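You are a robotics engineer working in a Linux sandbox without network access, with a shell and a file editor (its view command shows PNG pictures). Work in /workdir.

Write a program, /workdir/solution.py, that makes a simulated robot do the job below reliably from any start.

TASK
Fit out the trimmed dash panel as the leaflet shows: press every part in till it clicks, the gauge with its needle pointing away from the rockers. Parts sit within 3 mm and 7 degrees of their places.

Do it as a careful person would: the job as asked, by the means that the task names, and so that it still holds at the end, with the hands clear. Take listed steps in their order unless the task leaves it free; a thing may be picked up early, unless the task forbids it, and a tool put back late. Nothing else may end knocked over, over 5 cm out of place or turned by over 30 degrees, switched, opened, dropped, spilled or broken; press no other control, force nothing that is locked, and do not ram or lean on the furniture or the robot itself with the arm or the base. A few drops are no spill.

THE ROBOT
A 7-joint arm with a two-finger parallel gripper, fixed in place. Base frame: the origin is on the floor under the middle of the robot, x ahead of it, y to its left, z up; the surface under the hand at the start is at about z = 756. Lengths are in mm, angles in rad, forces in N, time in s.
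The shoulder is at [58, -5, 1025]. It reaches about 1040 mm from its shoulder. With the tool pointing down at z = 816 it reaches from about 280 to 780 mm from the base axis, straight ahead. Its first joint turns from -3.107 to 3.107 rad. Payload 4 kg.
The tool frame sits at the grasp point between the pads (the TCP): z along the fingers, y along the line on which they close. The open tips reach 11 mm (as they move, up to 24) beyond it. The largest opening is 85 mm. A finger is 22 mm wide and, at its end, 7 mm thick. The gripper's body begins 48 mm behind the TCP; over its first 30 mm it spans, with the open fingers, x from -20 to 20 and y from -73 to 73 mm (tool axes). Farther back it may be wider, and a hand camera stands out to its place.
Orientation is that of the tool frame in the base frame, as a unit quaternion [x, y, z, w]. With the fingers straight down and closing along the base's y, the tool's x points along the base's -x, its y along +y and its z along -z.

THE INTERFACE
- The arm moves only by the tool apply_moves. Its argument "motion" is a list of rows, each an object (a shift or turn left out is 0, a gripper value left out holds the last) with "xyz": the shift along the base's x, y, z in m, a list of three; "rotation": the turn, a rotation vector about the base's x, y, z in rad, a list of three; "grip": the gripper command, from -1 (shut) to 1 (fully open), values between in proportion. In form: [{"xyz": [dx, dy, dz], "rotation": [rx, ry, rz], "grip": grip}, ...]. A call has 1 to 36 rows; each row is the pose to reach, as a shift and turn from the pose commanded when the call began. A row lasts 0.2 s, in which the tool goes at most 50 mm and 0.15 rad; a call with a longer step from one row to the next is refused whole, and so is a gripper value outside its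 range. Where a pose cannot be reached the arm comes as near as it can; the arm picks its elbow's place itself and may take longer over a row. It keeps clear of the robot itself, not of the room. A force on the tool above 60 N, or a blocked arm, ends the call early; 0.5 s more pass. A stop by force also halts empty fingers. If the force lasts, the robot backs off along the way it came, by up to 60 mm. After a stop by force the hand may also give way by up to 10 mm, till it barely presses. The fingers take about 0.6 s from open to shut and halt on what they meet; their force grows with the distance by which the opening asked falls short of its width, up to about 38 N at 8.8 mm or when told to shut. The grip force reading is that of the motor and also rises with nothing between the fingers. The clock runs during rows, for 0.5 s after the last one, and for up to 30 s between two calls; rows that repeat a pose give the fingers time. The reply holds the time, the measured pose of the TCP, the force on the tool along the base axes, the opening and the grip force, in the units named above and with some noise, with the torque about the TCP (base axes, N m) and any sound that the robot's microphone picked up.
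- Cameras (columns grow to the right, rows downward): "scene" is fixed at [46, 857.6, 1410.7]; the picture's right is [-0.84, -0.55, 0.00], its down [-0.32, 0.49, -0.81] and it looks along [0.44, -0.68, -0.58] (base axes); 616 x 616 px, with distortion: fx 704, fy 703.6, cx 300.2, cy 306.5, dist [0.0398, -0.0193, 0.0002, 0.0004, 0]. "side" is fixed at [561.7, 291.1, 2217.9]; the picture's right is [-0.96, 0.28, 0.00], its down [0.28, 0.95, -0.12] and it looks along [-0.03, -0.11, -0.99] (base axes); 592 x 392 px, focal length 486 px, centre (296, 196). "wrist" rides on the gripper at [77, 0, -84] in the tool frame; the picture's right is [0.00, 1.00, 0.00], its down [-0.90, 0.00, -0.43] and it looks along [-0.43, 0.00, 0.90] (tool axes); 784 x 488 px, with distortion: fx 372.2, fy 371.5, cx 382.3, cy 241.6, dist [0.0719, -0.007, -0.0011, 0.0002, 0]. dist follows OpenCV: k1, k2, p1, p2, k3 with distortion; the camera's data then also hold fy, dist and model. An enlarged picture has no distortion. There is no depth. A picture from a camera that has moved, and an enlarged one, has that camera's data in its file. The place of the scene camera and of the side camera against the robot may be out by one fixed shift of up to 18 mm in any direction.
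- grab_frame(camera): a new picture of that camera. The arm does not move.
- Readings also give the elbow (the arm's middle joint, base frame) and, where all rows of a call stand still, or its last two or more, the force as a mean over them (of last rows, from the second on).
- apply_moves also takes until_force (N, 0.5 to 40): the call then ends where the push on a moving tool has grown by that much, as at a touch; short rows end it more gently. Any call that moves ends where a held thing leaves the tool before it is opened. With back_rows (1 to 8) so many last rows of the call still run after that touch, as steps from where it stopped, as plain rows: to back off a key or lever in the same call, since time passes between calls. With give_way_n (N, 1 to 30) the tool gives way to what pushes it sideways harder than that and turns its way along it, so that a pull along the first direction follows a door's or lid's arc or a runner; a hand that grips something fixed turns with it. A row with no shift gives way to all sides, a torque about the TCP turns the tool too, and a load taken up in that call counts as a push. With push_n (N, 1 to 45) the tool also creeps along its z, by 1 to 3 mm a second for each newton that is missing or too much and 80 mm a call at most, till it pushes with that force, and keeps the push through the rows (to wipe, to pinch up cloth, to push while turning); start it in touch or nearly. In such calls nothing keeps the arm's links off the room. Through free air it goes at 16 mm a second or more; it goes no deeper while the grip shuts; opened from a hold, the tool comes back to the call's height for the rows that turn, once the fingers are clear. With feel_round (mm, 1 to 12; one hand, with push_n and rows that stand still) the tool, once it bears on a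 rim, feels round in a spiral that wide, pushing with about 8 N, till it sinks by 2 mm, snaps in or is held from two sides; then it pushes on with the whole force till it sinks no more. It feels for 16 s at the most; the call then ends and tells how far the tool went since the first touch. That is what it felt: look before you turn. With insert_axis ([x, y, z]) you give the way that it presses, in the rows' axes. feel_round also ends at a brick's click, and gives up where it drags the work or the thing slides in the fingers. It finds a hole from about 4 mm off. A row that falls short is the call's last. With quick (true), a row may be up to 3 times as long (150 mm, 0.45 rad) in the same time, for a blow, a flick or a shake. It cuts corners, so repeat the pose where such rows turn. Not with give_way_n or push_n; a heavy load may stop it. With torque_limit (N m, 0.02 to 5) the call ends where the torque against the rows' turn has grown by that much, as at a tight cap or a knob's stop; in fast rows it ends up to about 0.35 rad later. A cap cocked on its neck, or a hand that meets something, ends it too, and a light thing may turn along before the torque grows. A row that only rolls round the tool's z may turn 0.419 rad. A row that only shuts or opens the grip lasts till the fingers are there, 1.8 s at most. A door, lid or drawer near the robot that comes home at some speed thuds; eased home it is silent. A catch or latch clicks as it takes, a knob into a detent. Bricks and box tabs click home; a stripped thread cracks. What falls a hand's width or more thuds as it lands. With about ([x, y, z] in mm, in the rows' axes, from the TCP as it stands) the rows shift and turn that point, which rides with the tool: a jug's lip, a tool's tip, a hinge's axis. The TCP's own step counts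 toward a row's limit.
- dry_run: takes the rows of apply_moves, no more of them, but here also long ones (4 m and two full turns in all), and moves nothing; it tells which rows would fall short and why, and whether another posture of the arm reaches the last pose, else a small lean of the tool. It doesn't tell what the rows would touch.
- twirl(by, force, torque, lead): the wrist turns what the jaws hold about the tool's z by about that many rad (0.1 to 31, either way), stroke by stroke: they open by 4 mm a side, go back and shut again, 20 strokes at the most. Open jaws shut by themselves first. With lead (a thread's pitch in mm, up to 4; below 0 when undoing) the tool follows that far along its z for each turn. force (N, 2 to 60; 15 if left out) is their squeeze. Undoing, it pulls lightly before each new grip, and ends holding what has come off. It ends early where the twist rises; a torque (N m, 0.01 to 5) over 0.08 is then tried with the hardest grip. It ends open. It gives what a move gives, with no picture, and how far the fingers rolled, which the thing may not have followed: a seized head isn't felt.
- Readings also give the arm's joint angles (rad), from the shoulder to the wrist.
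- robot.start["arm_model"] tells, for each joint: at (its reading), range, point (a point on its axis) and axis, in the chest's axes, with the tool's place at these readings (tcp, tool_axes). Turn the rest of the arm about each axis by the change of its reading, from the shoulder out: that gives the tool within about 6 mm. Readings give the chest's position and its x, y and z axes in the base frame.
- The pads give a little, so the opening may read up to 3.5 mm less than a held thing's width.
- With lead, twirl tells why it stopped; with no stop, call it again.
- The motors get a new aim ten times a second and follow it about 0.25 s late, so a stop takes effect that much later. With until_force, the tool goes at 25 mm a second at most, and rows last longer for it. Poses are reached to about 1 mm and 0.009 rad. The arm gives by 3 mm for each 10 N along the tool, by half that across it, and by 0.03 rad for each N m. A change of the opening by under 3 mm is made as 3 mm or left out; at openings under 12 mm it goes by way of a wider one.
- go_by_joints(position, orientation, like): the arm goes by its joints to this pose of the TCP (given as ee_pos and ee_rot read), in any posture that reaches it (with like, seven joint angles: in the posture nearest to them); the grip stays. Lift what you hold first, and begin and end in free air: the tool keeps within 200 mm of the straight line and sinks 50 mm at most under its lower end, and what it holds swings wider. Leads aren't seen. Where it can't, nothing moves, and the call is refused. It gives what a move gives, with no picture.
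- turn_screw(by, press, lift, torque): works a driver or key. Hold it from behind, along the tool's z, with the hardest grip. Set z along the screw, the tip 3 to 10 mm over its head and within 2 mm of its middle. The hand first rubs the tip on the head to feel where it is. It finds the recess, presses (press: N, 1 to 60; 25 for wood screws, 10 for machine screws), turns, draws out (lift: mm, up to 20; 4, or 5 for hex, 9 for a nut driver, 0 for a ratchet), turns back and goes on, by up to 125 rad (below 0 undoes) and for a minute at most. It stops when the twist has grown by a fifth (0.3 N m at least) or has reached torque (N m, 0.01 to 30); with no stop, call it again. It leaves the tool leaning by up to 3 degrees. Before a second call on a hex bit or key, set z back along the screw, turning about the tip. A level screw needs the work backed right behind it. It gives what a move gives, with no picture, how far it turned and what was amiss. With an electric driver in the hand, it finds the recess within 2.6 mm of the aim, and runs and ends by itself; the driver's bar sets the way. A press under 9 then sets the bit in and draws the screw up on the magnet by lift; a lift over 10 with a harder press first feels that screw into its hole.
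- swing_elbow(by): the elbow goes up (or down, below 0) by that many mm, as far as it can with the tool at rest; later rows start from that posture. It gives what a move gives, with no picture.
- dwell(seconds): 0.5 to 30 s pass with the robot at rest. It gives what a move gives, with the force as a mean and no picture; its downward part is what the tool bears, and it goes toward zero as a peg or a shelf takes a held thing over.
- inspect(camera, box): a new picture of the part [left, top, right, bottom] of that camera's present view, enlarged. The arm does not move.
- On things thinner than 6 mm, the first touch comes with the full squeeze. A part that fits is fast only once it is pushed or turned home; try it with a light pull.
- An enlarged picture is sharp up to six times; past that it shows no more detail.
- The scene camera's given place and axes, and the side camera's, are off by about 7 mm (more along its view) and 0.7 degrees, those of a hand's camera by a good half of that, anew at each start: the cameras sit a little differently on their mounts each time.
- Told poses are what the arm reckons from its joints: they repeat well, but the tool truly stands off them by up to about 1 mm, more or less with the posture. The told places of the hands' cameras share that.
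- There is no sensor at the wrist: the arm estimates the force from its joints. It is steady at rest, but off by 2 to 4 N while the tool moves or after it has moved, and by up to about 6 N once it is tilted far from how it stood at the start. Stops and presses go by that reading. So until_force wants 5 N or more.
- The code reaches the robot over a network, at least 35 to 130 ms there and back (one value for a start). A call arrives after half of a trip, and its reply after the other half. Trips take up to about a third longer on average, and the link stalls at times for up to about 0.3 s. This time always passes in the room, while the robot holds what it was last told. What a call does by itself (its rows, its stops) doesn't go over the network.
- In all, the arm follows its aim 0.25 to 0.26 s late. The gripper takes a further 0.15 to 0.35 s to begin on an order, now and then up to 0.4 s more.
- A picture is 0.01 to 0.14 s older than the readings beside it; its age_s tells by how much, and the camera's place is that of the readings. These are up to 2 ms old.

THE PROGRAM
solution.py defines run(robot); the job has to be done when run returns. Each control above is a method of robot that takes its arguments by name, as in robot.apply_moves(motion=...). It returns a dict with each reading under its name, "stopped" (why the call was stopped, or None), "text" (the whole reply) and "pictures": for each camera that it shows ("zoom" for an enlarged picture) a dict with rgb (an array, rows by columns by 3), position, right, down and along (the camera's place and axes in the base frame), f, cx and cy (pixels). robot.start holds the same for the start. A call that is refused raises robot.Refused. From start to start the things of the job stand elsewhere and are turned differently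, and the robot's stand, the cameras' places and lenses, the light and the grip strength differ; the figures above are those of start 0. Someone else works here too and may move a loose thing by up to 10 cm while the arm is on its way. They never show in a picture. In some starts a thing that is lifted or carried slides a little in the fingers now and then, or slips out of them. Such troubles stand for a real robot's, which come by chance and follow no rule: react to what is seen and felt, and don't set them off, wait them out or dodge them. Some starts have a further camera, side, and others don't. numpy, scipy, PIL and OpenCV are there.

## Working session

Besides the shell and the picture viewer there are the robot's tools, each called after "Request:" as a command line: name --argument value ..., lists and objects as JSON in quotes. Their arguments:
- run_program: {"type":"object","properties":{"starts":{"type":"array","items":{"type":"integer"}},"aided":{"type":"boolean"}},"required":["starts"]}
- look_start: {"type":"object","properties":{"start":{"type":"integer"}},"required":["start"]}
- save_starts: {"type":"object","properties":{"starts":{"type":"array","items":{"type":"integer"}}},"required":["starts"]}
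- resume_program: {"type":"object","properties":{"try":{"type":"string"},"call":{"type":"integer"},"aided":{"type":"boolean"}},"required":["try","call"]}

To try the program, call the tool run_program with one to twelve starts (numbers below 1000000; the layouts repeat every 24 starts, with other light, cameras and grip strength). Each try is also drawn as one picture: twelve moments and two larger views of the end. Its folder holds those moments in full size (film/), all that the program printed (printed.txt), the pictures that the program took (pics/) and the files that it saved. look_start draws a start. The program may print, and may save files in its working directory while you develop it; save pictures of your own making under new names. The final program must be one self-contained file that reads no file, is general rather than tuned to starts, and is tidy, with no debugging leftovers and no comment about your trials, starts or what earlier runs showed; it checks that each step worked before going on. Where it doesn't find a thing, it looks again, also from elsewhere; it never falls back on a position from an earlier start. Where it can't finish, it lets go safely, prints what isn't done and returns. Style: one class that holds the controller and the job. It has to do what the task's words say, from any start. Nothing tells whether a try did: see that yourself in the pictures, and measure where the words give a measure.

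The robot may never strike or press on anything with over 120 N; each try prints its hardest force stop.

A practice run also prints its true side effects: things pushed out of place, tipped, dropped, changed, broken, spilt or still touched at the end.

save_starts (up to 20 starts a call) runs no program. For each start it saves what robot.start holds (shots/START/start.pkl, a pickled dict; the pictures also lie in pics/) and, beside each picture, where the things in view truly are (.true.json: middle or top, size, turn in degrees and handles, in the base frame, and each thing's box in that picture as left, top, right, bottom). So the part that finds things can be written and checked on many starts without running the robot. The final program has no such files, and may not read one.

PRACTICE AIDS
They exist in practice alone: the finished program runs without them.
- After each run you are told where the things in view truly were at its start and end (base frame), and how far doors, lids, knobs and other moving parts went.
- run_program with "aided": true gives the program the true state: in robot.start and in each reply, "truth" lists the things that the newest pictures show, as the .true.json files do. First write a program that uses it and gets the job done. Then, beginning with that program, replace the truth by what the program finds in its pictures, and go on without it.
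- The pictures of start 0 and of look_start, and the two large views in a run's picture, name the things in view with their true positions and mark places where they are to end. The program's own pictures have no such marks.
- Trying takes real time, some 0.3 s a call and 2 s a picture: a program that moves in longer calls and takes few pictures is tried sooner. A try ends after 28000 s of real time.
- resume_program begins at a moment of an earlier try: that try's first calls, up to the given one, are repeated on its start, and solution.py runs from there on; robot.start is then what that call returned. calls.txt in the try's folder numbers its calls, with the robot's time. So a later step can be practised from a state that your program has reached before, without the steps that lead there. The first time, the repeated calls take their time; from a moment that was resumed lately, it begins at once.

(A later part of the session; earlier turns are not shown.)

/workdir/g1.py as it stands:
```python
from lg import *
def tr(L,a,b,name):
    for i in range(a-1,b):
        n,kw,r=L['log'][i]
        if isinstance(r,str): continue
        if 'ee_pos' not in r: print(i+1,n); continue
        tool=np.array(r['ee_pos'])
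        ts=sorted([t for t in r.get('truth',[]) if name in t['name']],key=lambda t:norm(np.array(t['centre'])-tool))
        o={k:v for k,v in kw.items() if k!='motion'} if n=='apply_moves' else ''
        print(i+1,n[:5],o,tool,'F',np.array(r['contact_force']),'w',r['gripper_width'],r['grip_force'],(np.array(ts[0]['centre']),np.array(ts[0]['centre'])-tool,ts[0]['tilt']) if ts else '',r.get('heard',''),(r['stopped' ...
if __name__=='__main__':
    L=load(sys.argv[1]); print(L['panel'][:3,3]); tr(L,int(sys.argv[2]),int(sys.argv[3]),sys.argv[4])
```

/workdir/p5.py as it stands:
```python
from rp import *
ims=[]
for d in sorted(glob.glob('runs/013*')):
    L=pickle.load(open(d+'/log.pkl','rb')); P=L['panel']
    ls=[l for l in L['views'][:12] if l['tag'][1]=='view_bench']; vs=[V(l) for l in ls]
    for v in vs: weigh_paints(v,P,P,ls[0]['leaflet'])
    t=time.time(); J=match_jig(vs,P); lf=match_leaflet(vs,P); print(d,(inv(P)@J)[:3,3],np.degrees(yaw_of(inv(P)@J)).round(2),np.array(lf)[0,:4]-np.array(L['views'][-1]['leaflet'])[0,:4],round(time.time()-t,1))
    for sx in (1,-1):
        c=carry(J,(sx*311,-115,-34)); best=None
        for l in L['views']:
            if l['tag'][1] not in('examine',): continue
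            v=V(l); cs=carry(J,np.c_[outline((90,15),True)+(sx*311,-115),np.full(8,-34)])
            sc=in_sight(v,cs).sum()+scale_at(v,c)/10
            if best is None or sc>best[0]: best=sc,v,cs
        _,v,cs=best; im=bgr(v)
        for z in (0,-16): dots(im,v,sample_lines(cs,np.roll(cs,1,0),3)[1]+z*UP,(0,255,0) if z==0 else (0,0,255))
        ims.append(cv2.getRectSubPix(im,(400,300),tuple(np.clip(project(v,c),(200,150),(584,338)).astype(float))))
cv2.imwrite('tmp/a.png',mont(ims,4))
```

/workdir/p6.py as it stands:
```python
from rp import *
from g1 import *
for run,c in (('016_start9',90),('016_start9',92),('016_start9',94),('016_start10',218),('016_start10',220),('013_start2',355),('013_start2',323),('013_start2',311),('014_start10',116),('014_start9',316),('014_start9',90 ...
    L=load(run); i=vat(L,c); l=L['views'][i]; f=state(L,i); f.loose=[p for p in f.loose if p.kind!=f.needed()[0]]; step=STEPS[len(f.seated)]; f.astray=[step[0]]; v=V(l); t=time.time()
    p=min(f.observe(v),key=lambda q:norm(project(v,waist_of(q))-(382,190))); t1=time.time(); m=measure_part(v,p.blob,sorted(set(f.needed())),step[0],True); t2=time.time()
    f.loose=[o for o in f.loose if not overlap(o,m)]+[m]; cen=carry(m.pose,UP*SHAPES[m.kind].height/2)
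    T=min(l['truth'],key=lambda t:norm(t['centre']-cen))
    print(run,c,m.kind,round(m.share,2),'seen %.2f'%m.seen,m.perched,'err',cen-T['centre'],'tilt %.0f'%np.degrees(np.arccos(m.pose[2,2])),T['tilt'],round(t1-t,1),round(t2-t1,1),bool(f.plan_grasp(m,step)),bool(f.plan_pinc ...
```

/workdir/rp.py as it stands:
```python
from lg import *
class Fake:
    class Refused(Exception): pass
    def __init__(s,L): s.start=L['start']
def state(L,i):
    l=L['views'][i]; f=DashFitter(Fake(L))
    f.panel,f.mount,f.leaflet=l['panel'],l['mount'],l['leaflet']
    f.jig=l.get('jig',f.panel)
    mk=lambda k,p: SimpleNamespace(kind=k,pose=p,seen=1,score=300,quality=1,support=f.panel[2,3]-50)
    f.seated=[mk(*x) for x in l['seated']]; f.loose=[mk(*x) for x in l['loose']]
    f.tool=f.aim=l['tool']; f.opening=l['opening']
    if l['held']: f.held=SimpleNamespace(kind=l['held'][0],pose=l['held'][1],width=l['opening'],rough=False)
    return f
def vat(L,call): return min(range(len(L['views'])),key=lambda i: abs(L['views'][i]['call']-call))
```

```bash
cd /workdir && cat src/p3.py
```

```text
# ---------------------------------------------------------------- finding parts

def tones_of(rgb):
    """Brightness, redness and blueness, all as logarithms."""
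    red, green, blue = np.moveaxis(np.log(rgb + 12), -1, 0)
    return np.stack([(red + green + blue) / 3, red - green, blue - green], -1)


def sketch(view, shape, frame, corner, step, size):
    """A small picture of a part that holds each cell's paint by its number, or -1."""
    cells = (project(view, carry(frame, shape.rings[:, ::1 if shape.square else 2])) - corner) / step
    bands = np.arange(len(shape.paints))
    from_above = carry(inv(frame), view.camera[:3, 3])[2] > shape.waist[2]
    image = np.full((3 * size, 3 * size), -1, np.int16)
    for band in bands if from_above else bands[::-1]:
        fill(image, 3 * cells[band:band + 2], list(PAINTS).index(shape.paints[band]))
    return image[::3, ::3]


def overlay(image, mask):
    """The sum of an image under a mask, for each place of the mask."""
    return cv2.filter2D(image, -1, mask, borderType=cv2.BORDER_CONSTANT)


def likeness(tones, paint):
    """How well tones, taken against the table's, agree with a paint: 0 to 1."""
    brightness, redness, blueness = np.moveaxis(tones, -1, 0)
    result = np.zeros(brightness.shape, np.float32)
    for darkest, brightest, first, last, spread in PAINTS[paint]:
        red, blue = redness - first[0], blueness - first[1]
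        run_red, run_blue = last[0] - first[0], last[1] - first[1]
        along = np.clip((red * run_red + blue * run_blue) / (run_red ** 2 + run_blue ** 2), 0, 1)
        tint = ((red - along * run_red) ** 2 + (blue - along * run_blue) ** 2) / spread ** 2
        light = (brightness - np.clip(brightness, darkest, brightest)) ** 2 / 0.1 ** 2
        result = np.maximum(result, np.exp(-0.5 * (tint + light)))
    return result


def weigh_paints(view, panel, jig, leaflet):
    """Store in the view what the bare bench would show, and how far each pixel speaks for each paint."""
    pixels = np.dstack(np.meshgrid(*(np.arange(0.5, side, 2) for side in view.size)))
    rays, table = rays_of(view, pixels).astype(np.float32), panel[2, 3] - TABLE_DEPTH

    def within(obstacle):
        return block_distances(at_height(view, rays, obstacle[2]), [obstacle])[0][..., 0] < 0

    def meets(obstacle):
        return ray_hits(view.camera[:3, 3], rays, obstacle, table, 2.5)

    layers = [(True, table, ('table', 'black', 'grey')), (within(block(jig, *TABLE)), table, ('table',))]
    layers += [(meets(obstacle), table, tuple(PAINTS)) for obstacle in leaflet]
    layers += [(meets(block(jig, *row[:5])), panel[2, 3] + row[4], row[5]) for row in FIXTURES]
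    layers += [(within(block(panel, 0, 0, 140, 75, 0, 17)), panel[2, 3], ('grey',))]
    layers += [(False, panel[2, 3], ('table', 'jig', 'black', 'grey'))]
    backdrop = np.zeros(rays.shape[:2], np.uint8)
    for number, (region, _, _) in enumerate(layers):
        backdrop[region] = number
    backdrop = cv2.resize(backdrop, view.size.tolist(), interpolation=cv2.INTER_NEAREST)
    for step in STEPS:
        fill_solid(backdrop, view, carry(panel, hole_corners(step)), len(layers) - 1, 1)
    tones, free = tones_of(cv2.GaussianBlur(view.rgb, (0, 0), 0.7)), view.cover == 0
    on_table, on_face = free & (backdrop == 1), free & (backdrop == len(layers) - 2)
    if on_table.sum() > 0.3 * on_face.sum():
        tones -= np.median(tones[on_table], 0)
    elif on_face.any():
        tones -= np.median(tones[on_face], 0) - PANEL_TONE
    likes = {paint: likeness(tones, paint) for paint in PAINTS}
    view.bare = np.choose(backdrop, [np.max([likes[paint] for paint in paints], 0) for _, _, paints in layers])
    view.evidence = {paint: free * (like - view.bare - 0.3 * (1 - np.maximum(like, view.bare)))
                     for paint, like in likes.items() if paint not in ('table', 'jig', 'chrome')}
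    view.support = np.array([height for _, height, _ in layers], np.float32)[backdrop]
    view.table_like, view.bench = likes['table'], bench_blocks(jig)


def supports_under(view, ray):
    """The heights, lowest first, of the surfaces on which a part seen along this ray can stand."""
    tops, heights = np.array(view.bench)[:, 2], []
    for height in np.unique(tops):
        sight = at_height(view, ray, height + np.arange(16, 70, 3)[:, None])
        beside, above = block_distances(sight, view.bench)
        if tops[beside[0] < 0].max(initial=0) == height and np.maximum(beside, above).min() > 0:
            heights.append(height)
    return heights


def match_patch(views, frame, reach, regions, yaws, step):
    """Score and pose of a patch that hides the table, near a frame. regions(x, y) gives it and its surround."""
    points = plan_points(frame, *reach, step)
    image = sum(sample((1 - 2 * view.table_like) * (view.cover == 0) * (view.support < frame[2, 3] + 40),
                       project(view, points)) for view in views)
    templates = []
    for yaw in np.radians(yaws):
        x, y, _ = np.moveaxis(plan_points(level((0, 0, 0), -yaw), *reach, step), -1, 0)
        patch, around = regions(x, y)
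        templates.append((yaw, patch / patch.sum() - (around & ~patch) / (around & ~patch).sum()))
    score, point, yaw = best_match(np.pad(np.clip(image, -1, 1)[1:-1], ((1, 1), (0, 0))), points, templates)
    return score, level(point, yaw_of(frame) + yaw)


def match_leaflet(views, panel):
    """The blocks of the leaflet, from where the table ends behind the panel, or None."""
    def regions(x, y):
        beyond = abs(x) - LEAFLET_WIDTH / 2
        return (beyond < 0) & (abs(y - 15) < 15), (beyond < 30) & (abs(y) < 30)

    behind = panel @ level((0, 250, -TABLE_DEPTH))
    score, foot = match_patch(views, behind, (620, 150), regions, np.arange(-21, 22, 1.5), 4)
    return leaflet_blocks(foot, LEAFLET_WIDTH / 2 + 10) if score > 1.0 else None


def match_jig(views, panel):
    """The frame of the jig, in which the panel may lie turned a little, from the strips beside it."""
    middle_x, middle_y, half_x, half_y, top, _ = STRIPS[0]

    def regions(x, y):
        beyond = np.maximum(abs(abs(x) - middle_x) - half_x, abs(y) - half_y)
        return beyond < 0, beyond < 8

    between = panel @ level((0, middle_y, (top - TABLE_DEPTH) / 2))
    _, frame = match_patch(views, between, (430, 45), regions, np.arange(-1.6, 1.7, 0.2), 1.2)
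    return level(panel[:3, 3], yaw_of(frame))


def rest_poses(shape, tipped):
    """The poses in which a part can rest on the plane z = 0, with its waist over the origin."""
    spins = np.radians(np.arange(0, 180, 15)) if shape.square else [0.0]
    turns = [turn(spin * UP) for spin in spins]
    if tipped:
        slope = np.arctan2(shape.halves[HEAD, 0] - shape.halves[STEM, 0], shape.stem_length - 1)
        turns += [axes @ turn([np.pi, 0, 0]) for axes in turns]
        turns += [turn(heading * UP) @ turn([0, np.pi / 2 - droop, 0]) @ turn(side * UP)
                  for heading in np.radians(np.arange(0, 360, 20))
                  for droop, side in ((slope, 0), (slope, np.pi / 2) if shape.square else (0, 0))]
    return [pose(axes, (*-(axes @ shape.waist)[:2], -(shape.corners @ axes[2]).min())) for axes in turns]


def explain_blob(view, blob, kinds, astray):
    """Parts that could make a blob of pixels, the likeliest first.

    Most kinds stand upright on the lowest surface there; those that are astray may rest anyhow, on any.
    """
    rows, columns = np.nonzero(blob)
    middle = np.array([columns.mean(), rows.mean()])
    ray = rays_of(view, middle)
    supports = supports_under(view, ray)
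    if not supports:
        return []
    scale = scale_at(view, at_height(view, ray, supports[0] + 18))
    step = max(1.0, 1.2 * scale)
    half, cell_area = int((max(np.ptp(rows), np.ptp(columns)) / 2 + 30 * scale) / step), (step / scale) ** 2
    pixels = middle + step * np.dstack(np.meshgrid(*[np.arange(-half, half + 1)] * 2))
    evidence = {paint: sample(image, pixels) for paint, image in view.evidence.items()}
    free = (sample(view.cover, pixels, 255) == 0).astype(np.float32)
    near = cv2.dilate(sample(blob.astype(np.uint8), pixels), np.ones((9, 9))) > 0
    shown = {paint for paint, image in evidence.items() if np.sum(image[near] > 0.4) * cell_area > 12}

    def match(shape, rest, support):
        frame = shifted(rest, (*at_height(view, ray, support + 18)[:2], support))
        waist = carry(frame, shape.waist)
        reach = int(1.35 * norm(shape.corners - shape.waist, axis=1).max() * scale_at(view, waist) / step)
        image = sketch(view, shape, frame, project(view, waist) - reach * step, step, 2 * reach + 1)
        masks = {paint: (image == number).astype(np.float32) for number, paint in enumerate(PAINTS)
                 if paint in evidence and paint in shape.paints}
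        scores = near * sum(overlay(evidence[paint], mask) for paint, mask in masks.items())
        best, area = np.unravel_index(scores.argmax(), scores.shape), sum(masks.values())
        seen, odds = overlay(free, area)[best], 0.93 ** (int(rest[2, 2] < 0.9) + int(support > supports[0]))
        return SimpleNamespace(
            kind=shape.kind, support=support, perched=False, score=scores[best] * cell_area * odds,
            quality=scores[best] / max(seen, 1), seen=seen / max(area.sum(), 1),
            pose=shifted(frame, at_height(view, rays_of(view, pixels[best]), waist[2]) - waist))

    guesses = []
    for kind in kinds:
        shape = SHAPES[kind]
        for rest in rest_poses(shape, kind in astray):
            if shape.paints[-2] in shown or rest[2, 2] < -0.9 and shown & set(shape.paints[:HEAD]):
                guesses += [match(shape, rest, support) for support in supports[:None if kind in astray else 1]]
    return sorted(guesses, key=lambda guess: -guess.score)


def find_parts(view, kinds, astray):
    """The parts of these kinds in a weighed view."""
    strange = np.max(list(view.evidence.values()), 0) > 0.5
    strange = cv2.morphologyEx(strange.astype(np.uint8), cv2.MORPH_OPEN, np.ones((3, 3)))
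    parts = []
    for _ in range(40):
        count, labels = cv2.connectedComponents(cv2.dilate(strange, np.ones((7, 7))))
        sizes = np.bincount(labels[strange > 0], minlength=count)
        blob = (labels == sizes.argmax()) & (strange > 0)
        if sizes.max() < max(20, 25 * (view.focal[0] / (view.camera[2, 3] - view.support.min())) ** 2):
            break
        guesses = explain_blob(view, blob, kinds, astray)
        if guesses and guesses[0].quality > 0.25 and guesses[0].score > 25:
            part = guesses[0]
            parts.append(part)
            fill_solid(strange, view, carry(part.pose, SHAPES[part.kind].corners), 0, 3)
            part.blob = blob & (strange == 0)
            if strange[blob].sum() < 0.9 * sizes.max():
                continue
        strange[blob] = 0
    return parts


def has_gone(view, part):
    """Whether a weighed view shows the bare bench where a part was."""
    shape = SHAPES[part.kind]
    head = carry(part.pose, shape.waist + shape.rings[HEAD] * [0.6, 0.6, 0])
    pixels = project(view, head)[None]
    return (in_sight(view, head).all() and sample(view.bare, pixels).mean() > 0.8
            and sample(view.support, pixels).max() < part.support + 20)


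def loose_freedoms(shape, frame, shift, spin, perched=False):
    """The ways in which a part can be off a pose at rest: on a level surface, or perched anyhow."""
    if perched:
        return [shift_along(axis, shift) for axis in np.eye(3)] + [turn_about(axis, spin) for axis in np.eye(3)]
    axis = frame[:3, 2]
    freedoms = [shift_along((1, 0, 0), shift), shift_along((0, 1, 0), shift), shift_along(UP, 0.3)]
    if abs(axis[2]) < 0.9:
        return freedoms + [turn_about(UP, 1.4 * spin), turn_about(unit(np.cross(UP, axis)), spin)]
    return freedoms + [turn_about(UP, spin)] * shape.square


def settle(view, shape, frame, support):
    """A part's pose slid along the line of sight till it rests on its support."""
    sight = carry(frame, shape.waist) - view.camera[:3, 3]
    return shifted(frame, sight * (support - carry(frame, shape.corners)[:, 2].min()) / sight[2])


def measure_part(view, blob, kinds, sought, may_perch):
    """Of the parts that could make a blob, the one whose edges fit best, with its pose made exact."""
    guesses, fits = explain_blob(view, blob, kinds, [sought]), []
    for guess in guesses:
        shape, axis = SHAPES[guess.kind], guess.pose[:3, 2]
        alike = [fit.pose[:3, 2] @ axis for fit in fits if abs(fit.pose[2, 2] - axis[2]) < 0.6
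                 and (fit.kind, fit.support) == (guess.kind, guess.support)]
        repeats = np.sum(np.greater(alike, 0.985))
        if guess.score < 0.6 * guesses[0].score or len(alike) > 11 or repeats > shape.square:
            continue
        frame, guess.share = fit_part(view, shape, guess.pose, loose_freedoms(shape, guess.pose, 2, 0.12))
        guess.pose = settle(view, shape, frame, guess.support)
        guess.sight = unit(carry(frame, shape.waist) - view.camera[:3, 3])
        guess.merit = guess.share + 0.5 * guess.score / guesses[0].score + 0.05 * (axis[2] > 0.9)
        fits.append(guess)
    for fit in sorted(fits, key=lambda fit: -fit.merit)[:4 * may_perch]:
        shape = SHAPES[fit.kind]
        freedoms = loose_freedoms(shape, fit.pose, 1.5, 0.17, perched=True) + [shift_along(fit.sight, 7)]
        frame, share = fit_part(view, shape, fit.pose, freedoms)
        if share > fit.share + 0.1:
            fit.merit += share - fit.share - 0.1
            fit.pose, fit.share, fit.perched = frame, share, True
    part = max(fits, key=lambda fit: fit.merit, default=None)
    if part:
        part.pose = with_needle(view, SHAPES[part.kind], part.pose)
    return part


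def with_needle(view, shape, frame):
    """A gauge's pose turned so that its y runs along the needle, where that shows."""
    if shape.kind != 'gauge' or carry(inv(frame), view.camera[:3, 3])[2] < shape.height + 10:
        return frame
    angles, radii = np.meshgrid(np.radians(np.arange(360)), np.arange(5, 15.0))
    dial = np.dstack([-radii * np.sin(angles), radii * np.cos(angles), 0 * radii + shape.height + 0.3])
    red, _, blue = np.moveaxis(sample(view.rgb, project(view, carry(frame, dial))), -1, 0)
    orange = (red - blue).mean(0)
    pull = np.maximum(orange - (orange.max() + np.median(orange)) / 2, 0) @ np.exp(1j * angles[0])
    return frame @ level((0, 0, 0), np.angle(pull))
```

```bash
cd /workdir && cat src/p5.py
```

```text
class DashFitter:
    """Holds the robot, what is known of the bench, and the job. A move that fails raises RuntimeError."""

    def __init__(self, robot):
        self.robot = robot
        self.clicked = False
        self.note(robot.start)
        self.aim = self.tool
        joints = np.array(robot.start['arm_model']['point'])
        self.shoulder = np.add(robot.start['chest position'], [*joints[0, :2], joints[1, 2]])
        self.mount = pose(turn([0, -CAMERA_PITCH, 0]) @ turn(np.pi / 2 * UP), CAMERA_PLACE)
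        self.told_mount = self.mount
        self.panel = None
        self.jig = None
        self.leaflet = None
        self.loose = []
        self.seated = []
        self.held = None
        self.last_seen = None
        self.astray = []
        self.failed = []

    # ------------------------------------------------------------ moving

    def note(self, reply):
        self.reply = reply
        self.tool = pose(Rotation.from_quat(reply['ee_rot']).as_matrix(), reply['ee_pos'])
        self.opening = reply['gripper_width']
        for sound in re.findall('snap|pop', reply.get('heard', '')):
            self.clicked = sound == 'snap'

    def follow(self, path, opening=None, **options):
        """Pass through these poses, one to a row; tells whether nothing stopped the tool."""
        grip = {} if opening is None else {'grip': float(np.clip(2 * opening / FULL_OPENING - 1, -1, 1))}
        for rows in np.array_split(path, -(-len(path) // 36)):
            shifts, turns = (rows[:, :3, 3] - self.aim[:3, 3]) / 1000, turn_between(self.aim, rows)
            self.note(self.robot.apply_moves(
                motion=[{'xyz': shift.tolist(), 'rotation': rotation.tolist(), **grip}
                        for shift, rotation in zip(shifts, turns)], **options))
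            self.aim = self.tool if self.reply['stopped'] else rows[-1]
            if self.reply['stopped']:
                return False
        return True

    def line(self, goal, step=30.0):
        """A straight path from the pose aimed at to a goal."""
        shift, rotation = goal[:3, 3] - self.aim[:3, 3], turn_between(self.aim, goal)
        count = int(max(norm(shift) / step, norm(rotation) / 0.12)) + 1
        shares = np.arange(1, count + 1)[:, None] / count
        return pose(turn(shares * rotation) @ self.aim[:3, :3], self.aim[:3, 3] + shares * shift)

    def set_opening(self, opening):
        self.follow(self.aim[None], opening)

    def obstacles(self, without=None):
        """Blocks for the bench, the leaflet and all the parts known, but for one."""
        parts = [part_block(part) for part in self.loose + self.seated if part is not without]
        return bench_blocks(self.jig) + self.leaflet + parts

    def body(self, opening=None):
        """Points on the hand and on what it holds, in the tool's frame."""
        points = hand_points(self.opening if opening is None else opening)
        if self.held is None:
            return points
        return np.r_[points, carry(self.held.pose, SHAPES[self.held.kind].rings[1:HEAD + 1, ::4].reshape(-1, 3))]

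    def bearing(self, positions):
        return np.arctan2(positions[..., 1] - self.shoulder[1], positions[..., 0] - self.shoulder[0])

    def bowed_path(self, goal, bow):
        """A path to a goal that bows aside; the wrist turns the way round that avoids its stop."""
        ends = np.array([self.aim, goal])
        headings, leans = tool_angles(ends)
        rolls = wrap(headings - self.bearing(ends[:, :3, 3]))
        shares = np.linspace(0, 1, 120)
        positions = (ends[0, :3, 3] + np.outer(shares, ends[1, :3, 3] - ends[0, :3, 3])
                     + np.outer(4 * shares * (1 - shares), bow))
        axes = tool_axes(self.bearing(positions) + np.interp(shares, (0, 1), rolls),
                         np.interp(shares, (0, 1), leans))
        cants = turn_between(np.eye(4), np.swapaxes(axes[[0, -1]], 1, 2) @ ends[:, :3, :3])
        axes = axes @ turn(np.linspace(*cants, len(shares)))
        turns = Rotation.from_matrix(axes[1:] @ np.swapaxes(axes[:-1], 1, 2)).magnitude()
        rows = np.cumsum(np.maximum(norm(np.diff(positions, axis=0), axis=1) / 36, turns / 0.105))
        count = int(rows[-1]) + 1
        chosen = np.searchsorted(rows, np.arange(1, count) * rows[-1] / count) + 1
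        return np.r_[pose(axes[chosen], positions[chosen]), goal[None]]

    def route(self, goal, opening):
        """The straightest path to a goal that stays in reach and clear of everything, or None."""
        blocks, body = self.obstacles(), self.body(max(self.opening, opening or 0))
        needed = min(14, clearance(np.array([self.aim, goal]), body, blocks).min() - 1.5)
        outward = unit((self.aim[:3, 3] + goal[:3, 3] - 2 * self.shoulder) * [1, 1, 0])
        bows = grid((0, -40, 40, -100, 100, -180, 180), (0, 25, 60, 130, 220))
        for out, rise in sorted(bows, key=norm):
            path = self.bowed_path(goal, out * outward + rise * UP)
            if (arm_joints(path, self.shoulder, slack=0.12)[1].all()
                    and clearance(path, body, blocks).min() >= needed):
                return path
        return None

    def travel(self, goal, opening=None):
        """Go to a goal through free air, if need be by way of the resting pose."""
        for _ in range(3):
            path = self.route(goal, opening)
            if path is None:
                path = self.route(self.resting_pose(), opening)
            if path is None or not self.follow(np.r_[path, path[-1:]], opening):
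                raise RuntimeError(self.reply['stopped'] or 'no clear way')
            if norm(self.tool[:3, 3] - self.aim[:3, 3]) > 4 or norm(turn_between(self.tool, self.aim)) > 0.04:
                self.aim = self.tool
            if np.allclose(self.aim, goal):
                return
        raise RuntimeError('the arm did not get there')

    def resting_pose(self):
        """High up between the robot and the panel."""
        heading = self.bearing(self.panel[:3, 3])
        position = self.shoulder + 400 * np.array([np.cos(heading), np.sin(heading), 0])
        return pose(tool_axes(heading, 0.25), [*position[:2], self.panel[2, 3] + 270])

    def unwind(self):
        """Bring the arm into its elbow-up posture at the resting pose."""
        goal = self.resting_pose()
        try:
            self.note(self.robot.go_by_joints(
                position=goal[:3, 3].tolist(),
                orientation=Rotation.from_matrix(goal[:3, :3]).as_quat().tolist(),
                like=arm_joints(goal[None], self.shoulder)[0][0].tolist()))
            self.aim = self.tool if self.reply['stopped'] else goal
        except self.robot.Refused:
            roll = -self.reply['joint angles'][6]
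            self.follow(self.line(pose(self.aim[:3, :3], goal[:3, 3])))
            for _ in range(2):
                self.follow(self.line(pose(turn(roll / 2 * UP) @ self.aim[:3, :3], goal[:3, 3])))
            self.follow(self.line(goal))

    def choose(self, tools, costs, body, blocks, least, wanted):
        """Index of the cheapest tool pose that is in reach and clear; a tight one costs more."""
        costs = np.where(arm_joints(tools, self.shoulder)[1], costs, np.inf)
        best, lowest = None, np.inf
        for batch in np.array_split(np.argsort(costs), len(costs) // 24 + 1):
            if costs[batch[0]] >= lowest:
                break
            gaps = clearance(tools[batch], body, blocks)
            totals = np.where(gaps < least, np.inf, costs[batch] + np.maximum(1 - gaps / wanted, 0))
            if totals.min() < lowest:
                best, lowest = batch[totals.argmin()], totals.min()
        return best, lowest

    # ------------------------------------------------------------ looking

    def snapshot(self, box=None):
        """A view from the wrist camera, or of a box in it enlarged, with the fingers marked."""
        if box is None:
            picture = self.robot.grab_frame(camera='wrist')['pictures']['wrist']
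        else:
            picture = self.robot.inspect(camera='wrist', box=box)['pictures']['zoom']
        view = make_view(picture)
        view.tool = pose(view.camera[:3, :3] @ self.told_mount[:3, :3].T, self.tool[:3, 3])
        view.camera, view.opening = view.tool @ self.mount, self.opening
        for piece in hand_pieces(self.opening):
            fill_solid(view.cover, view, carry(view.tool, piece), 255, 0.7)
        return view

    def zoom_on(self, points, margin):
        """An enlarged view of these points and a margin around them."""
        whole = make_view(self.robot.start['pictures']['wrist'], self.tool @ self.mount)
        pixels = project(whole, points)
        low, high = pixels.min(0), pixels.max(0)
        share = np.clip(max((high - low + 2 * margin * scale_at(whole, points[0])) / whole.size), 0.2, 1)
        corner = np.clip((low + high - share * whole.size) / 2, 0, (1 - share) * whole.size)
        return self.snapshot(np.r_[corner, corner + share * whole.size].astype(int).tolist())

    def look_at(self, point, distance, heading, lean=0.3):
        """A view of a point from about this distance, heading and lean, as far as there is room."""
        sight = self.mount[:3, :3] @ unit(np.array([0, -0.14, 1]))
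        turns, leans, scales = grid(np.radians(np.arange(-180, 180, 10)), np.arange(0, 0.95, 0.1), (1, 0.8, 1.2)).T
        axes = tool_axes(heading + turns, leans)
        offsets = self.mount[:3, 3] + np.outer(scales * distance, sight)
        tools = pose(axes, point - np.einsum('nij,nj->ni', axes, offsets))
        costs = 0.5 * abs(turns) + abs(leans - lean) + 2 * abs(scales - 1)
        best, _ = self.choose(tools, costs, self.body(FULL_OPENING), self.obstacles(), 20, 30)
        if best is None:
            raise RuntimeError('no room to look')
        self.travel(tools[best], None if self.held else FULL_OPENING)
        return self.snapshot()

    # ------------------------------------------------------------ the panel

    def sight_panel(self):
        """Find the panel roughly, in the pictures of all cameras."""
        middle = [self.shoulder[0] + 340, self.shoulder[1], USUAL_PANEL_HEIGHT]
        for attempt in range(4):
            for camera in self.robot.start['pictures']:
                picture = (self.robot.grab_frame(camera=camera) if attempt else self.robot.start)['pictures'][camera]
                score, panel = match_panel(make_view(picture), middle, 500, np.radians(np.arange(0, 360, 4)), 5)
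                if score > 0.7:
                    self.panel = self.jig = panel
                    self.leaflet = leaflet_blocks(panel @ level((0, 115, -TABLE_DEPTH)), 330)
                    return
            aside = level(self.shoulder, (0.5, -1.0, 0.5, 0)[attempt]) @ level(-self.shoulder)
            self.follow(self.line(aside @ shifted(self.aim, 20 * UP)))
        raise RuntimeError('the panel was not found')

    def calibrate(self):
        """Measure the panel's pose, and how the camera sits on the hand, from several sides."""
        sightings, outward = [], self.bearing(self.panel[:3, 3])
        freedoms = [shift_along(axis, 3) for axis in np.eye(3)] + [turn_about(axis, 0.015) for axis in np.eye(3)]
        for side, lean in ((0, 0.45), (-1.7, 0.1), (0, 0), (1.7, 0.1), (0.9, 0.3), (-0.9, 0.3)):
            view = self.look_at(self.panel[:3, 3], 220, outward + side, lean)
            yaws = yaw_of(self.panel) + np.radians(np.arange(-6, 7, 1.5))
            panel, share = fit_holes(view, match_panel(view, self.panel[:3, 3], 60, yaws, 2.5)[1], STEPS, freedoms)
            if share > 0.5:
                sightings.append((view, panel))
                self.panel = self.jig = level(panel[:3, 3], yaw_of(panel))
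            if len(sightings) == 4:
                break
        if len(sightings) < 3:
            raise RuntimeError('the panel could not be measured')
        self.panel, self.mount = solve_mount(sightings, self.panel, self.mount)
        self.panel, self.mount = solve_mount(sightings, self.panel, self.mount, self.feel_panel())
        self.jig = self.panel

    def feel_panel(self):
        """The height of the panel's face by a light touch between two holes, or None."""
        face = pose(tool_axes(self.bearing(self.panel[:3, 3]) + 0.5, 0),
                    carry(self.panel, (-48, 30, tip_depth(0))))
        self.travel(shifted(face, 35 * UP), 0)
        self.follow(self.line(shifted(face, 9 * UP)))
        touched = not self.follow(self.line(shifted(face, -9 * UP), 2), until_force=6)
        height = self.tool[2, 3] - tip_depth(0)
        self.follow(self.line(shifted(face, 35 * UP)))
        return height if touched else None
```

```bash
cd /workdir && sed -n 1,260p src/p6.py
```

```text
    # ------------------------------------------------------------ the parts on the bench

    def needed(self):
        """The kinds of the parts still to be fitted, one for each."""
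        return [kind for kind, _, _ in STEPS[len(self.seated):]]

    def on_table(self, part):
        return part.support < self.panel[2, 3] - TABLE_DEPTH + 3

    def forget(self, part):
        self.loose = [other for other in self.loose if other is not part]

    def cover_fitted(self, view):
        for part in self.seated:
            cover_part(view, SHAPES[part.kind], part.pose)

    def remember(self, new):
        """List a part that was seen, unless a known part accounts better for what is in its place."""
        rivals = [old for old in self.loose if overlap(old, new)]
        better = [old for old in rivals
                  if (new.seen <= min(old.seen, 0.9) if old.kind == new.kind else old.score > new.score)]
        self.loose = [old for old in self.loose if not overlap(old, new)] + better
        if not better or new.kind in self.astray and all(old.kind != new.kind for old in better):
            self.loose.append(new)

    def observe(self, view):
        """Bring the list of loose parts up to date with a view; returns the parts found in it."""
        self.cover_fitted(view)
        weigh_paints(view, self.panel, self.jig, self.leaflet)
        self.loose = [part for part in self.loose if not has_gone(view, part)]
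        found = [part for part in find_parts(view, sorted(set(self.needed())), self.astray)
                 if part.seen > 0.4 and (self.on_table(part) or part.kind in self.astray)]
        for part in found:
            self.remember(part)
        return found

    def view_bench(self, x, y, aside=0.0):
        """A view from high above a place given in the panel's frame."""
        return self.look_at(carry(self.panel, (x, y, -35)), 380, yaw_of(self.panel) + np.pi / 2 + aside)

    def survey(self):
        """Look the bench over for the leaflet and the parts."""
        views = [self.view_bench(x, y) for x, y in SURVEY]
        for view in views:
            weigh_paints(view, self.panel, self.jig, self.leaflet)
        self.leaflet = match_leaflet(views, self.panel) or self.leaflet
        self.jig = match_jig(views, self.panel)
        for view in views:
            self.observe(view)

    def search(self):
        """Views in which to find a missing part: where it was last seen, then all over, from several sides."""
        place = self.last_seen
        for aside in (0, 1.6, -1.6):
            yield self.look_at(place, 300, self.bearing(place) + aside, 0.1)
        for aside in (0, 1.2, -1.2):
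            for x, y in SURVEY + FAR_SURVEY:
                yield self.view_bench(x, y, aside)

    def examine(self, part, heading, lean):
        """Look closely at a loose part; returns what stands in its place, measured, or None."""
        place = waist_of(part)
        view = self.look_at(place, 175, heading, lean)
        self.forget(part)
        found = [new for new in self.observe(view) if norm(waist_of(new) - place) < 45 and new.blob.any()]
        if not found:
            return None
        nearest = min(found, key=lambda new: norm(waist_of(new) - place))
        return measure_part(view, nearest.blob, sorted(set(self.needed())), part.kind, bool(self.astray))

    def locate(self, step):
        """Find a loose part for a step and measure it, or return None."""
        kind, search, doubts = step[0], self.search(), []

        def doubted(part):
            return sum(norm(waist_of(part) - place) < 20 for place in doubts)

        while len(doubts) < 30:
            parts = sorted((part for part in self.loose if part.kind == kind and doubted(part) < 3),
                           key=lambda part: (self.on_table(part), doubted(part), -min(part.seen * part.quality, 0.45)))
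            if not parts:
                view, self.astray = next(search, None), [kind]
                if view is None:
                    break
                self.observe(view)
                continue
            plans = ((part, self.plan_grasp(part, step)) for part in parts)
            part, grasp = next((plan for plan in plans if plan[1]), (parts[0], None))
            self.last_seen, looks = waist_of(part), doubted(part)
            heading, lean = tool_angles(grasp.tool) if grasp else (self.bearing(self.last_seen), 0)
            part = self.examine(part, heading + (0, 1.6, -1.6)[looks], lean)
            if part and part.seen > (0.8, 0.65, 0.5)[looks] and part.share > (0.55, 0.48, 0.4)[looks]:
                self.loose = [other for other in self.loose if not overlap(other, part)] + [part]
                if part.kind == kind:
                    return part
            doubts.append(self.last_seen)
        return None

    def confirm(self, part):
        """Look at a measured part once more, from where the hand is now, and correct its pose."""
        shape, view = SHAPES[part.kind], self.snapshot()
        self.cover_fitted(view)
        freedoms = loose_freedoms(shape, part.pose, 0.8, 0.03, part.perched) + [shift_along(part.sight, 4)]
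        frame, share = fit_part(view, shape, part.pose, freedoms)
        if share < min(0.42, 0.7 * part.share):
            self.forget(part)
            raise RuntimeError(f'the {part.kind} is no longer where it was')
        near_fixture = block_distances(waist_of(part), bench_blocks(self.jig)[1:])[0].min() < 20
        if near_fixture and abs(carry(frame, shape.corners)[:, 2].min() - part.support) > 4:
            part.perched = True
        part.pose = frame if part.perched else settle(view, shape, frame, part.support)

    # ------------------------------------------------------------ picking up

    def seat_of(self, step, panel=None):
        """The pose of a step's part when it is home."""
        kind, x, y = step
        return (self.panel if panel is None else panel) @ level((x, y, -SHAPES[kind].stem_length))

    def plan_grasp(self, part, step):
        """A deep grasp with the hand as nearly along the part as reach and room allow, or None.

        It takes the head and leaves the stem's end free, or takes the stem of a part on its head.
        """
        shape, axis = SHAPES[part.kind], part.pose[:3, 2]
        ring, middle = (STEM, (shape.stem_length - 8.4) * UP) if axis[2] < -0.8 else (HEAD, shape.waist)
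        if abs(axis[2]) < 0.95:
            headings = np.arctan2(axis[1], axis[0]) + np.array([0, np.pi])
        elif shape.square:
            headings = yaw_of(part.pose) + np.arange(4) * np.pi / 2
        else:
            headings = tool_angles(self.aim)[0] + np.radians(np.arange(0, 360, 10))
        bites = (1.5, 4, 6, 8.5) if ring == HEAD else (1.5, 4)
        heading, lean, bite, aside = grid(headings, np.arange(-10, 11) * 0.1, bites, (-6, 0, 6)).T
        axes = tool_axes(heading, lean)
        lengthwise = shape.square & (abs(axes[:, :, 1] @ part.pose[:3, 1]) > 0.7)
        widths = 2 * shape.halves[ring, lengthwise.astype(int)]
        contact = np.c_[aside, 0 * aside, tip_depth(widths) - bite]
        tools = pose(axes, carry(part.pose, middle) - np.einsum('nij,nj->ni', axes, contact))

        # The part's axis in tool axes, and how far the fingertips reach past the contact either way along it.
        across, _, along = (axis @ axes).T
        slant = np.arccos(np.clip(-along, -1, 1))
        toward_foot, toward_top = (11 * abs(across) + side * (aside * across - bite * along) for side in (1, -1))
        costs = 1.5 * slant + 0.07 * (8.5 - bite) + 0.02 * abs(aside) + 0.15 * (shape.square & ~lengthwise)
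        if ring == HEAD:
            costs += np.interp(middle[2] - toward_foot, (4.5, 5, 7), (0.8, 0.3, 0))
        else:
            costs[toward_top > 7.5] = np.inf
        if axis[2] > 0.95 and (shape.square or part.kind == 'gauge'):
            seats = self.seat_of(step) @ level((0, 0, 0), np.array([0, np.pi][:1 + shape.square]))
            costs += 0.5 * ~np.any([arm_joints(seat @ inv(part.pose) @ tools, self.shoulder)[1] for seat in seats], 0)
        return self.best_grasp(part, tools, widths, costs, rough=False)

    def plan_pinch(self, part):
        """Any hold by which a part can be lifted out of a tight place, or None."""
        heading, lean, cant = grid(np.radians(np.arange(0, 360, 15)), np.arange(-3, 4) * 0.25,
                                   (-0.5, -0.25, 0, 0.25, 0.5)).T
        axes = tool_axes(heading, lean) @ turn(np.outer(cant, (1, 0, 0)))
        corners = carry(part.pose, SHAPES[part.kind].corners)
        corners = corners[corners[:, 2] > corners[:, 2].min() + 0.3 * np.ptp(corners[:, 2])] @ axes
        contacts = []
        for reach in (corners[..., 1], -corners[..., 1]):
            outermost = reach > reach.max(1, keepdims=True) - 0.3
            contacts.append(np.einsum('nc,nck->nk', outermost, corners) / outermost.sum(1, keepdims=True))
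        middle, span = np.mean(contacts, 0), abs(contacts[0] - contacts[1])
        number, bite, aside = grid(range(len(axes)), (0, 2.5, 5), (-9, -5, 0, 5, 9)).T
        number = number.astype(int)
        axes, middle, span = axes[number], middle[number], span[number]
        widths = 2 * np.ceil(span[:, 1] / 2)
        offsets = np.c_[aside, 0 * aside, tip_depth(widths) - span[:, 2] / 2 - bite]
        tools = pose(axes, np.einsum('nij,nj->ni', axes, middle - offsets))
        skew = np.hypot(span[:, 0], span[:, 2]) / widths
        costs = 2 * skew + abs(lean[number]) + abs(cant[number]) - 0.12 * bite + 0.04 * abs(aside)
        return self.best_grasp(part, tools, widths, np.where(abs(aside) + span[:, 0] / 2 < 11, costs, np.inf), True)

    def best_grasp(self, part, tools, widths, costs, rough):
        """The cheapest of these grasps for which there is room, with the opening to go in by, or None."""
        headings = tool_angles(tools)[0]
        costs = (costs + 0.1 * abs(wrap(headings - self.bearing(tools[:, :3, 3])))
                 + 0.05 * abs(wrap(headings - tool_angles(self.aim)[0])))
        costs[~arm_joints(shifted(tools, 85 * UP), self.shoulder, slack=0.05)[1]] = np.inf
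        for tool in self.failed:
            alike = norm(turn_between(tool, tools), axis=1) < 0.35
            costs[alike & (norm(tools[:, :3, 3] - tool[:3, 3], axis=1) < 20)] += 3
        plans, blocks = [], self.obstacles(part)
        for width, gap in grid(np.unique(widths), (5, 2.5)):
            body = np.r_[hand_points(width + 2 * gap), pad_points(width)]
            best, cost = self.choose(tools, np.where(widths == width, costs, np.inf), body, blocks, 0.7, 5)
            plans.append((cost + 0.3 * (gap < 5), best, width + 2 * gap))
        _, best, opening = min(plans, key=lambda plan: plan[0])
        if best is None:
            return None
        return SimpleNamespace(tool=tools[best], width=widths[best], opening=opening, rough=rough)

    def grasp(self, part, step):
        """Close the fingers on a measured part, after a last look from just above it."""
        for _ in range(3):
            failures = sum(norm(tool[:3, 3] - waist_of(part)) < 45 for tool in self.failed)
            grasp = failures % 4 < 2 and self.plan_grasp(part, step) or self.plan_pinch(part)
            planned = part.pose
            if grasp is None:
                raise RuntimeError(f'no room to grasp the {part.kind}')
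            lowest = carry(grasp.tool, hand_points(grasp.opening))[:, 2].min()
            top = carry(part.pose, SHAPES[part.kind].corners)[:, 2].max()
            self.travel(shifted(grasp.tool, (top + 10 - lowest) * UP), grasp.opening)
            if abs(self.opening - grasp.opening) > 2:
                self.set_opening(grasp.opening)
            self.confirm(part)
            goal = part.pose @ inv(planned) @ grasp.tool
            if norm((goal - grasp.tool)[:3, 3]) < 2:
                break
        self.failed.append(goal)
        if not self.follow(self.line(goal, 4), until_force=7):
            raise RuntimeError(f'the fingers met something beside the {part.kind}')
        self.set_opening(0)
        self.forget(part)
        if not (6 if grasp.rough else grasp.width - 4) < self.opening < grasp.width + 2:
            self.set_opening(max(grasp.opening, self.opening + 6))
            raise RuntimeError(f'the fingers did not close on the {part.kind}')
        self.loose, self.failed = [other for other in self.loose if self.on_table(other)], []
        self.held = SimpleNamespace(kind=part.kind, pose=inv(self.tool) @ part.pose, rough=grasp.rough,
                                    width=self.opening if grasp.rough else grasp.width)
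        self.held.pose = squeezed(self.held)

    def check_hold(self):
        if not -4 < self.opening - self.held.width < 2:
            raise RuntimeError(f'the {self.held.kind} has slipped')

    def rise(self, height):
        self.follow(self.line(shifted(self.aim, height * UP), 15))

    def release(self):
        """Open the fingers a little and rise clear."""
        self.last_seen, self.held = carry(self.tool, waist_of(self.held)), None
        self.set_opening(max(self.opening + 6, 14))
        self.rise(40)

    def measure_hold(self, also=np.zeros((0, 3))):
        """See how the part lies in the fingers; returns the enlarged view, which also shows these points."""
        shape = SHAPES[self.held.kind]
        view = self.zoom_on(np.r_[carry(self.tool @ self.held.pose, shape.corners), also], 10)
        ahead, closing, _ = view.tool[:3, :3].T
        frame, fits = view.tool @ self.held.pose, []
        for slide, doubt in ((0, 1), (3, 3)):
            freedoms = [shift_along(np.cross(closing, UP), doubt), shift_along(closing, 0.5),
                        shift_along(UP, 0.3 + slide), turn_about(closing, 0.04 * doubt)]
            freedoms += [turn_about(frame[:3, 2], 0.02)] * shape.square
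            fitted, share = fit_part(view, shape, shifted(frame, -slide * UP), freedoms, between_pads)
            fits.append((share - 0.02 * slide, fitted))
        share, fitted = max(fits, key=lambda fit: fit[0])
        if share > 0.35:
            self.held.pose = inv(view.tool) @ with_needle(view, shape, fitted)
        cover_part(view, shape, view.tool @ self.held.pose)
        return view

    # ------------------------------------------------------------ putting in

    def plan_entry(self, step, panel):
```

```bash
cd /workdir && sed -n 260,490p src/p6.py
```

```text
    def plan_entry(self, step, panel):
        """The tool's pose with the held part as deep in its hole as the hand can bring it, or None."""
        shape, seat = SHAPES[step[0]], self.seat_of(step, panel)
        spins = np.radians(np.arange(0, 360, 180 if shape.square else 10))
        if shape.kind != 'gauge' and not shape.square:
            spins = spins + tool_angles(self.aim)[0] - tool_angles(seat @ inv(self.held.pose))[0]
        free = carry(inv(self.held.pose), pad_points(self.held.width))[:, 2].min()
        deepest = min(free - 0.5, shape.stem_length - 2)
        if deepest < 2.6 or self.held.pose[2, 2] > -0.6 or self.held.rough:
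            return None
        spin, depth = grid(spins, np.arange(deepest, 2.5, -1.5)).T
        tools = seat @ level(np.outer(shape.stem_length - depth, UP), spin) @ inv(self.held.pose)
        headings = tool_angles(tools)[0]
        costs = (0.1 * abs(wrap(headings - self.bearing(seat[:3, 3])))
                 + 0.12 * abs(wrap(headings - tool_angles(self.aim)[0]))
                 + np.interp(depth, (3.5, 7, 20), (1.2, 0.4, 0)) + 2 * (shape.kind == 'gauge') * (spin > 0))
        blocks = self.leaflet + [part_block(part) for part in self.loose + self.seated]
        blocks.append(block(self.panel, 0, 0, 160, 95, -4))
        best, _ = self.choose(tools, costs, hand_points(self.held.width + 6), blocks, -1, 4)
        return None if best is None else tools[best]

    def insert(self, step):
        """Bring the held part over its hole and lower it in; tells whether it is in."""
        for attempt in range(3):
            panel, goal = self.panel, self.plan_entry(step, self.panel)
            for _ in range(3):
                if goal is None:
                    return False
                hover = self.over_hole(goal, panel, 30 + 0.4 * SHAPES[step[0]].halves[HEAD, 0])
                self.travel(hover)
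                self.check_hold()
                view = self.measure_hold(carry(self.panel, hole_corners(step)))
                self.cover_fitted(view)
                freedoms = [shift_along(axis, size) for axis, size in zip(np.eye(3), (1.5, 1.5, 0.3))]
                seen, share = fit_holes(view, self.panel, STEPS[len(self.seated):], freedoms)
                panel = seen if share > 0.45 else self.panel
                goal = self.plan_entry(step, panel)
                if goal is not None and norm(turn_between(hover, goal)) < 0.3:
                    if self.enter(goal, panel, 3 + attempt):
                        return True
                    break
        return False

    def over_hole(self, goal, panel, gap):
        """A tool pose moved up till the held part's foot is this far over the panel."""
        return shifted(goal, (panel[2, 3] + gap - (goal @ self.held.pose)[2, 3]) * UP)

    def enter(self, goal, panel, spiral):
        """Lower the held part into its hole, feeling round if it meets the rim; tells whether it is in."""
        above, rim = self.over_hole(goal, panel, 3.5), self.over_hole(goal, panel, 0)[2, 3]
        self.follow(self.line(above, 12))
        for _ in range(2):
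            error = above[:3, 3] - self.tool[:3, 3]
            if norm(error[:2]) > 0.45:
                self.follow(self.line(shifted(self.aim, error)))
        self.check_hold()
        self.follow(self.line(shifted(self.aim, (goal[2, 3] - self.tool[2, 3]) * UP), 2.2), until_force=6)
        entered = rim - min(0.6 * (rim - goal[2, 3]), 5)
        if self.tool[2, 3] > entered:
            self.check_hold()
            self.follow(np.array([self.aim] * 2), push_n=9, feel_round=spiral, insert_axis=[0, 0, -1])
            self.aim = self.tool
        self.check_hold()
        if self.tool[2, 3] < entered:
            return True
        self.rise(25)
        return False

    def part_in_hole(self, step):
        """Look at a step's hole; returns the part if it stands in there."""
        shape, seat = SHAPES[step[0]], self.seat_of(step)
        view = self.look_at(carry(seat, shape.waist), 165, self.bearing(seat[:3, 3]), 0)
        self.cover_fitted(view)
        freedoms = [shift_along(axis, 1.3) for axis in np.eye(3)] + [turn_about(UP, 0.02)] * shape.square
        frame, share = fit_part(view, shape, shifted(seat, UP), freedoms)
        if share < 0.42:
            return None
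        return SimpleNamespace(kind=shape.kind, pose=with_needle(view, shape, frame), share=share,
                               support=frame[2, 3], perched=False, sight=np.zeros(3))

    def align_needle(self, step):
        """Turn the gauge in its hole till its needle points away from the rockers."""
        for _ in range(5):
            gauge = self.part_in_hole(step)
            if gauge is None:
                raise RuntimeError('the gauge is not in its hole')
            middle, error = gauge.pose[:3, 3], wrap(yaw_of(self.panel) - yaw_of(gauge.pose))
            if abs(error) < 0.05:
                return
            self.grasp(gauge, step)
            goals = level(middle, error * np.linspace(1, 0, 13)) @ level(-middle) @ shifted(self.aim, 2 * UP)
            self.follow(self.line(goals[arm_joints(goals, self.shoulder, slack=0.12)[1].argmax()]))
            self.release()
        raise RuntimeError('the needle could not be turned right')

    def press(self, step, leeway):
        """Touch a part in its hole with the shut fingers; if it stands low enough, push till it clicks."""
        shape = SHAPES[step[0]]
        top = carry(self.seat_of(step), (0, 0, shape.height + tip_depth(0)))
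        turns = np.radians(np.arange(-180, 180, 15))
        tools = pose(tool_axes(tool_angles(self.aim)[0] + turns, 0), top)
        best, _ = self.choose(tools, 0.1 * abs(turns), hand_points(0), self.obstacles(), 0, 5)
        if best is None:
            raise RuntimeError(f'no room to press on the {shape.kind}')
        self.travel(shifted(tools[best], (shape.stem_length + 8) * UP), 0)
        if self.opening > 3:
            self.set_opening(0)
        self.follow(self.line(shifted(tools[best], -7 * UP), 3.5), until_force=6)
        touch = self.tool[2, 3]
        if not -3.5 < touch - top[2] < leeway:
            raise RuntimeError(f'the {shape.kind} does not stand in its hole')
        for force in (18, 25, 32, 39):
            if not self.clicked:
                depth = self.aim[2, 3] - min(touch, self.tool[2, 3] + 1) + force / PUSH_STIFFNESS
                self.follow(self.line(shifted(self.aim, -depth * UP), 3.5))
        self.follow(self.line(shifted(tools[best], 35 * UP), 15))
        if not self.clicked:
            raise RuntimeError(f'the {shape.kind} did not click')

    def set_down(self):
        """Put the held part down on a free spot: upright if the hand can lean so far, else on its side."""
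        shape = SHAPES[self.held.kind]
        spots = carry(self.panel, grid(np.arange(-500, 501, 25), np.arange(-100, 251, 25), [-TABLE_DEPTH]))
        room = block_distances(spots, self.obstacles()[1:])[0].min(1)
        merit = (np.minimum(room, 90) - 0.2 * abs(norm(spots[:, :2] - self.shoulder[:2], axis=1) - 550)
                 - 0.03 * norm(spots - self.tool[:3, 3], axis=1))
        spots = spots[np.argsort(-merit)[:16]]
        self.measure_hold()
        axis = self.held.pose[:3, 2]
        slant = np.arctan2(-axis[0], -axis[2])
        tilts = [abs(slant)] if self.held.rough else [0, 1.35, 1.55, 1.75]
        number, heading, tilt = grid(range(len(spots)), np.radians(np.arange(0, 360, 20)), tilts).T
        lean = np.sign(slant) * tilt - slant
        frames = pose(tool_axes(heading, lean)) @ self.held.pose
        lowest = np.minimum(carry(frames, shape.corners)[..., 2].min(1),
                            carry(pose(tool_axes(heading, lean)), pad_points(self.held.width))[..., 2].min(1))
        offsets = np.c_[carry(frames, shape.waist[None])[:, 0, :2], lowest]
        tools = pose(tool_axes(heading, lean), spots[number.astype(int)] - offsets)
        costs = 0.03 * number + 2 * tilt + 0.5 * abs(lean) + 0.1 * abs(wrap(heading - self.bearing(tools[:, :3, 3])))
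        costs[(abs(lean) > 1.05) | ~arm_joints(shifted(tools, 60 * UP), self.shoulder)[1]] = np.inf
        best, _ = self.choose(shifted(tools, 4 * UP), costs, hand_points(self.held.width + 8), self.obstacles(), 2, 4)
        if best is None:
            raise RuntimeError(f'no place to put the {shape.kind} down')
        self.travel(shifted(tools[best], 45 * UP))
        self.check_hold()
        self.lower_and_release(50)

    def lower_and_release(self, most):
        """Go down till the held part touches, and let go of it there."""
        self.follow(self.line(shifted(self.aim, -most * UP), 3), until_force=5)
        self.release()

    # ------------------------------------------------------------ the job

    def recover(self):
        """After trouble: rise, put down what is still held, and see what lies there now."""
        self.last_seen = np.r_[self.tool[:2, 3], self.panel[2, 3] - 30] if self.held else self.last_seen
        self.astray, self.aim = self.needed()[:1], self.tool
        self.rise(30)
        if self.held and self.opening > 5:
            self.held.width = self.opening
            try:
                self.set_down()
            except RuntimeError:
                if self.opening > 5:
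                    self.lower_and_release(300)
        self.held = None

    def fetch(self, step):
        """Pick up a part for a step and leave it standing in its hole."""
        part = self.locate(step)
        if part is None:
            raise LookupError(f'no {step[0]} was found')
        self.grasp(part, step)
        self.rise(45)
        self.check_hold()
        if not self.insert(step):
            raise RuntimeError(f'the {part.kind} must be grasped anew')
        self.release()

    def fit(self, step):
        """Carry out one step of the leaflet."""
        kind, missed = step[0], 0
        self.clicked, self.astray, self.failed = False, [], []
        for attempt in range(20):
            try:
                in_hole = attempt > 0 and missed < 2 and self.part_in_hole(step)
                if not in_hole:
                    if attempt:
                        self.observe(next(self.search()))
                    missed = 0
                    self.fetch(step)
                missed += 1
                if kind == 'gauge':
                    self.align_needle(step)
                self.press(step, SHAPES[kind].stem_length + 3 if in_hole else 4.5)
                self.seated.append(SimpleNamespace(kind=kind, pose=self.seat_of(step)))
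                return
            except (RuntimeError, self.robot.Refused) as trouble:
                print(f'{kind}: {trouble}')
                self.recover()
        raise RuntimeError(f'the {kind} could not be fitted')

    def withdraw(self):
        """Take the empty hand well clear of the work."""
        try:
            self.travel(self.resting_pose(), FULL_OPENING)
        except RuntimeError:
            self.aim = self.tool
            self.rise(100)

    def run(self):
        try:
            self.sight_panel()
            self.unwind()
            self.calibrate()
            self.survey()
            self.last_seen = self.panel[:3, 3]
            for step in STEPS:
                self.fit(step)
        except (RuntimeError, LookupError, self.robot.Refused) as trouble:
            print(f'Stopped, as {trouble}.')
        if self.panel is not None:
            self.withdraw()
        print(f'Not fitted: {", ".join(self.needed())}.' if self.needed() else 'All parts have clicked in.')


def run(robot):
    DashFitter(robot).run()
```

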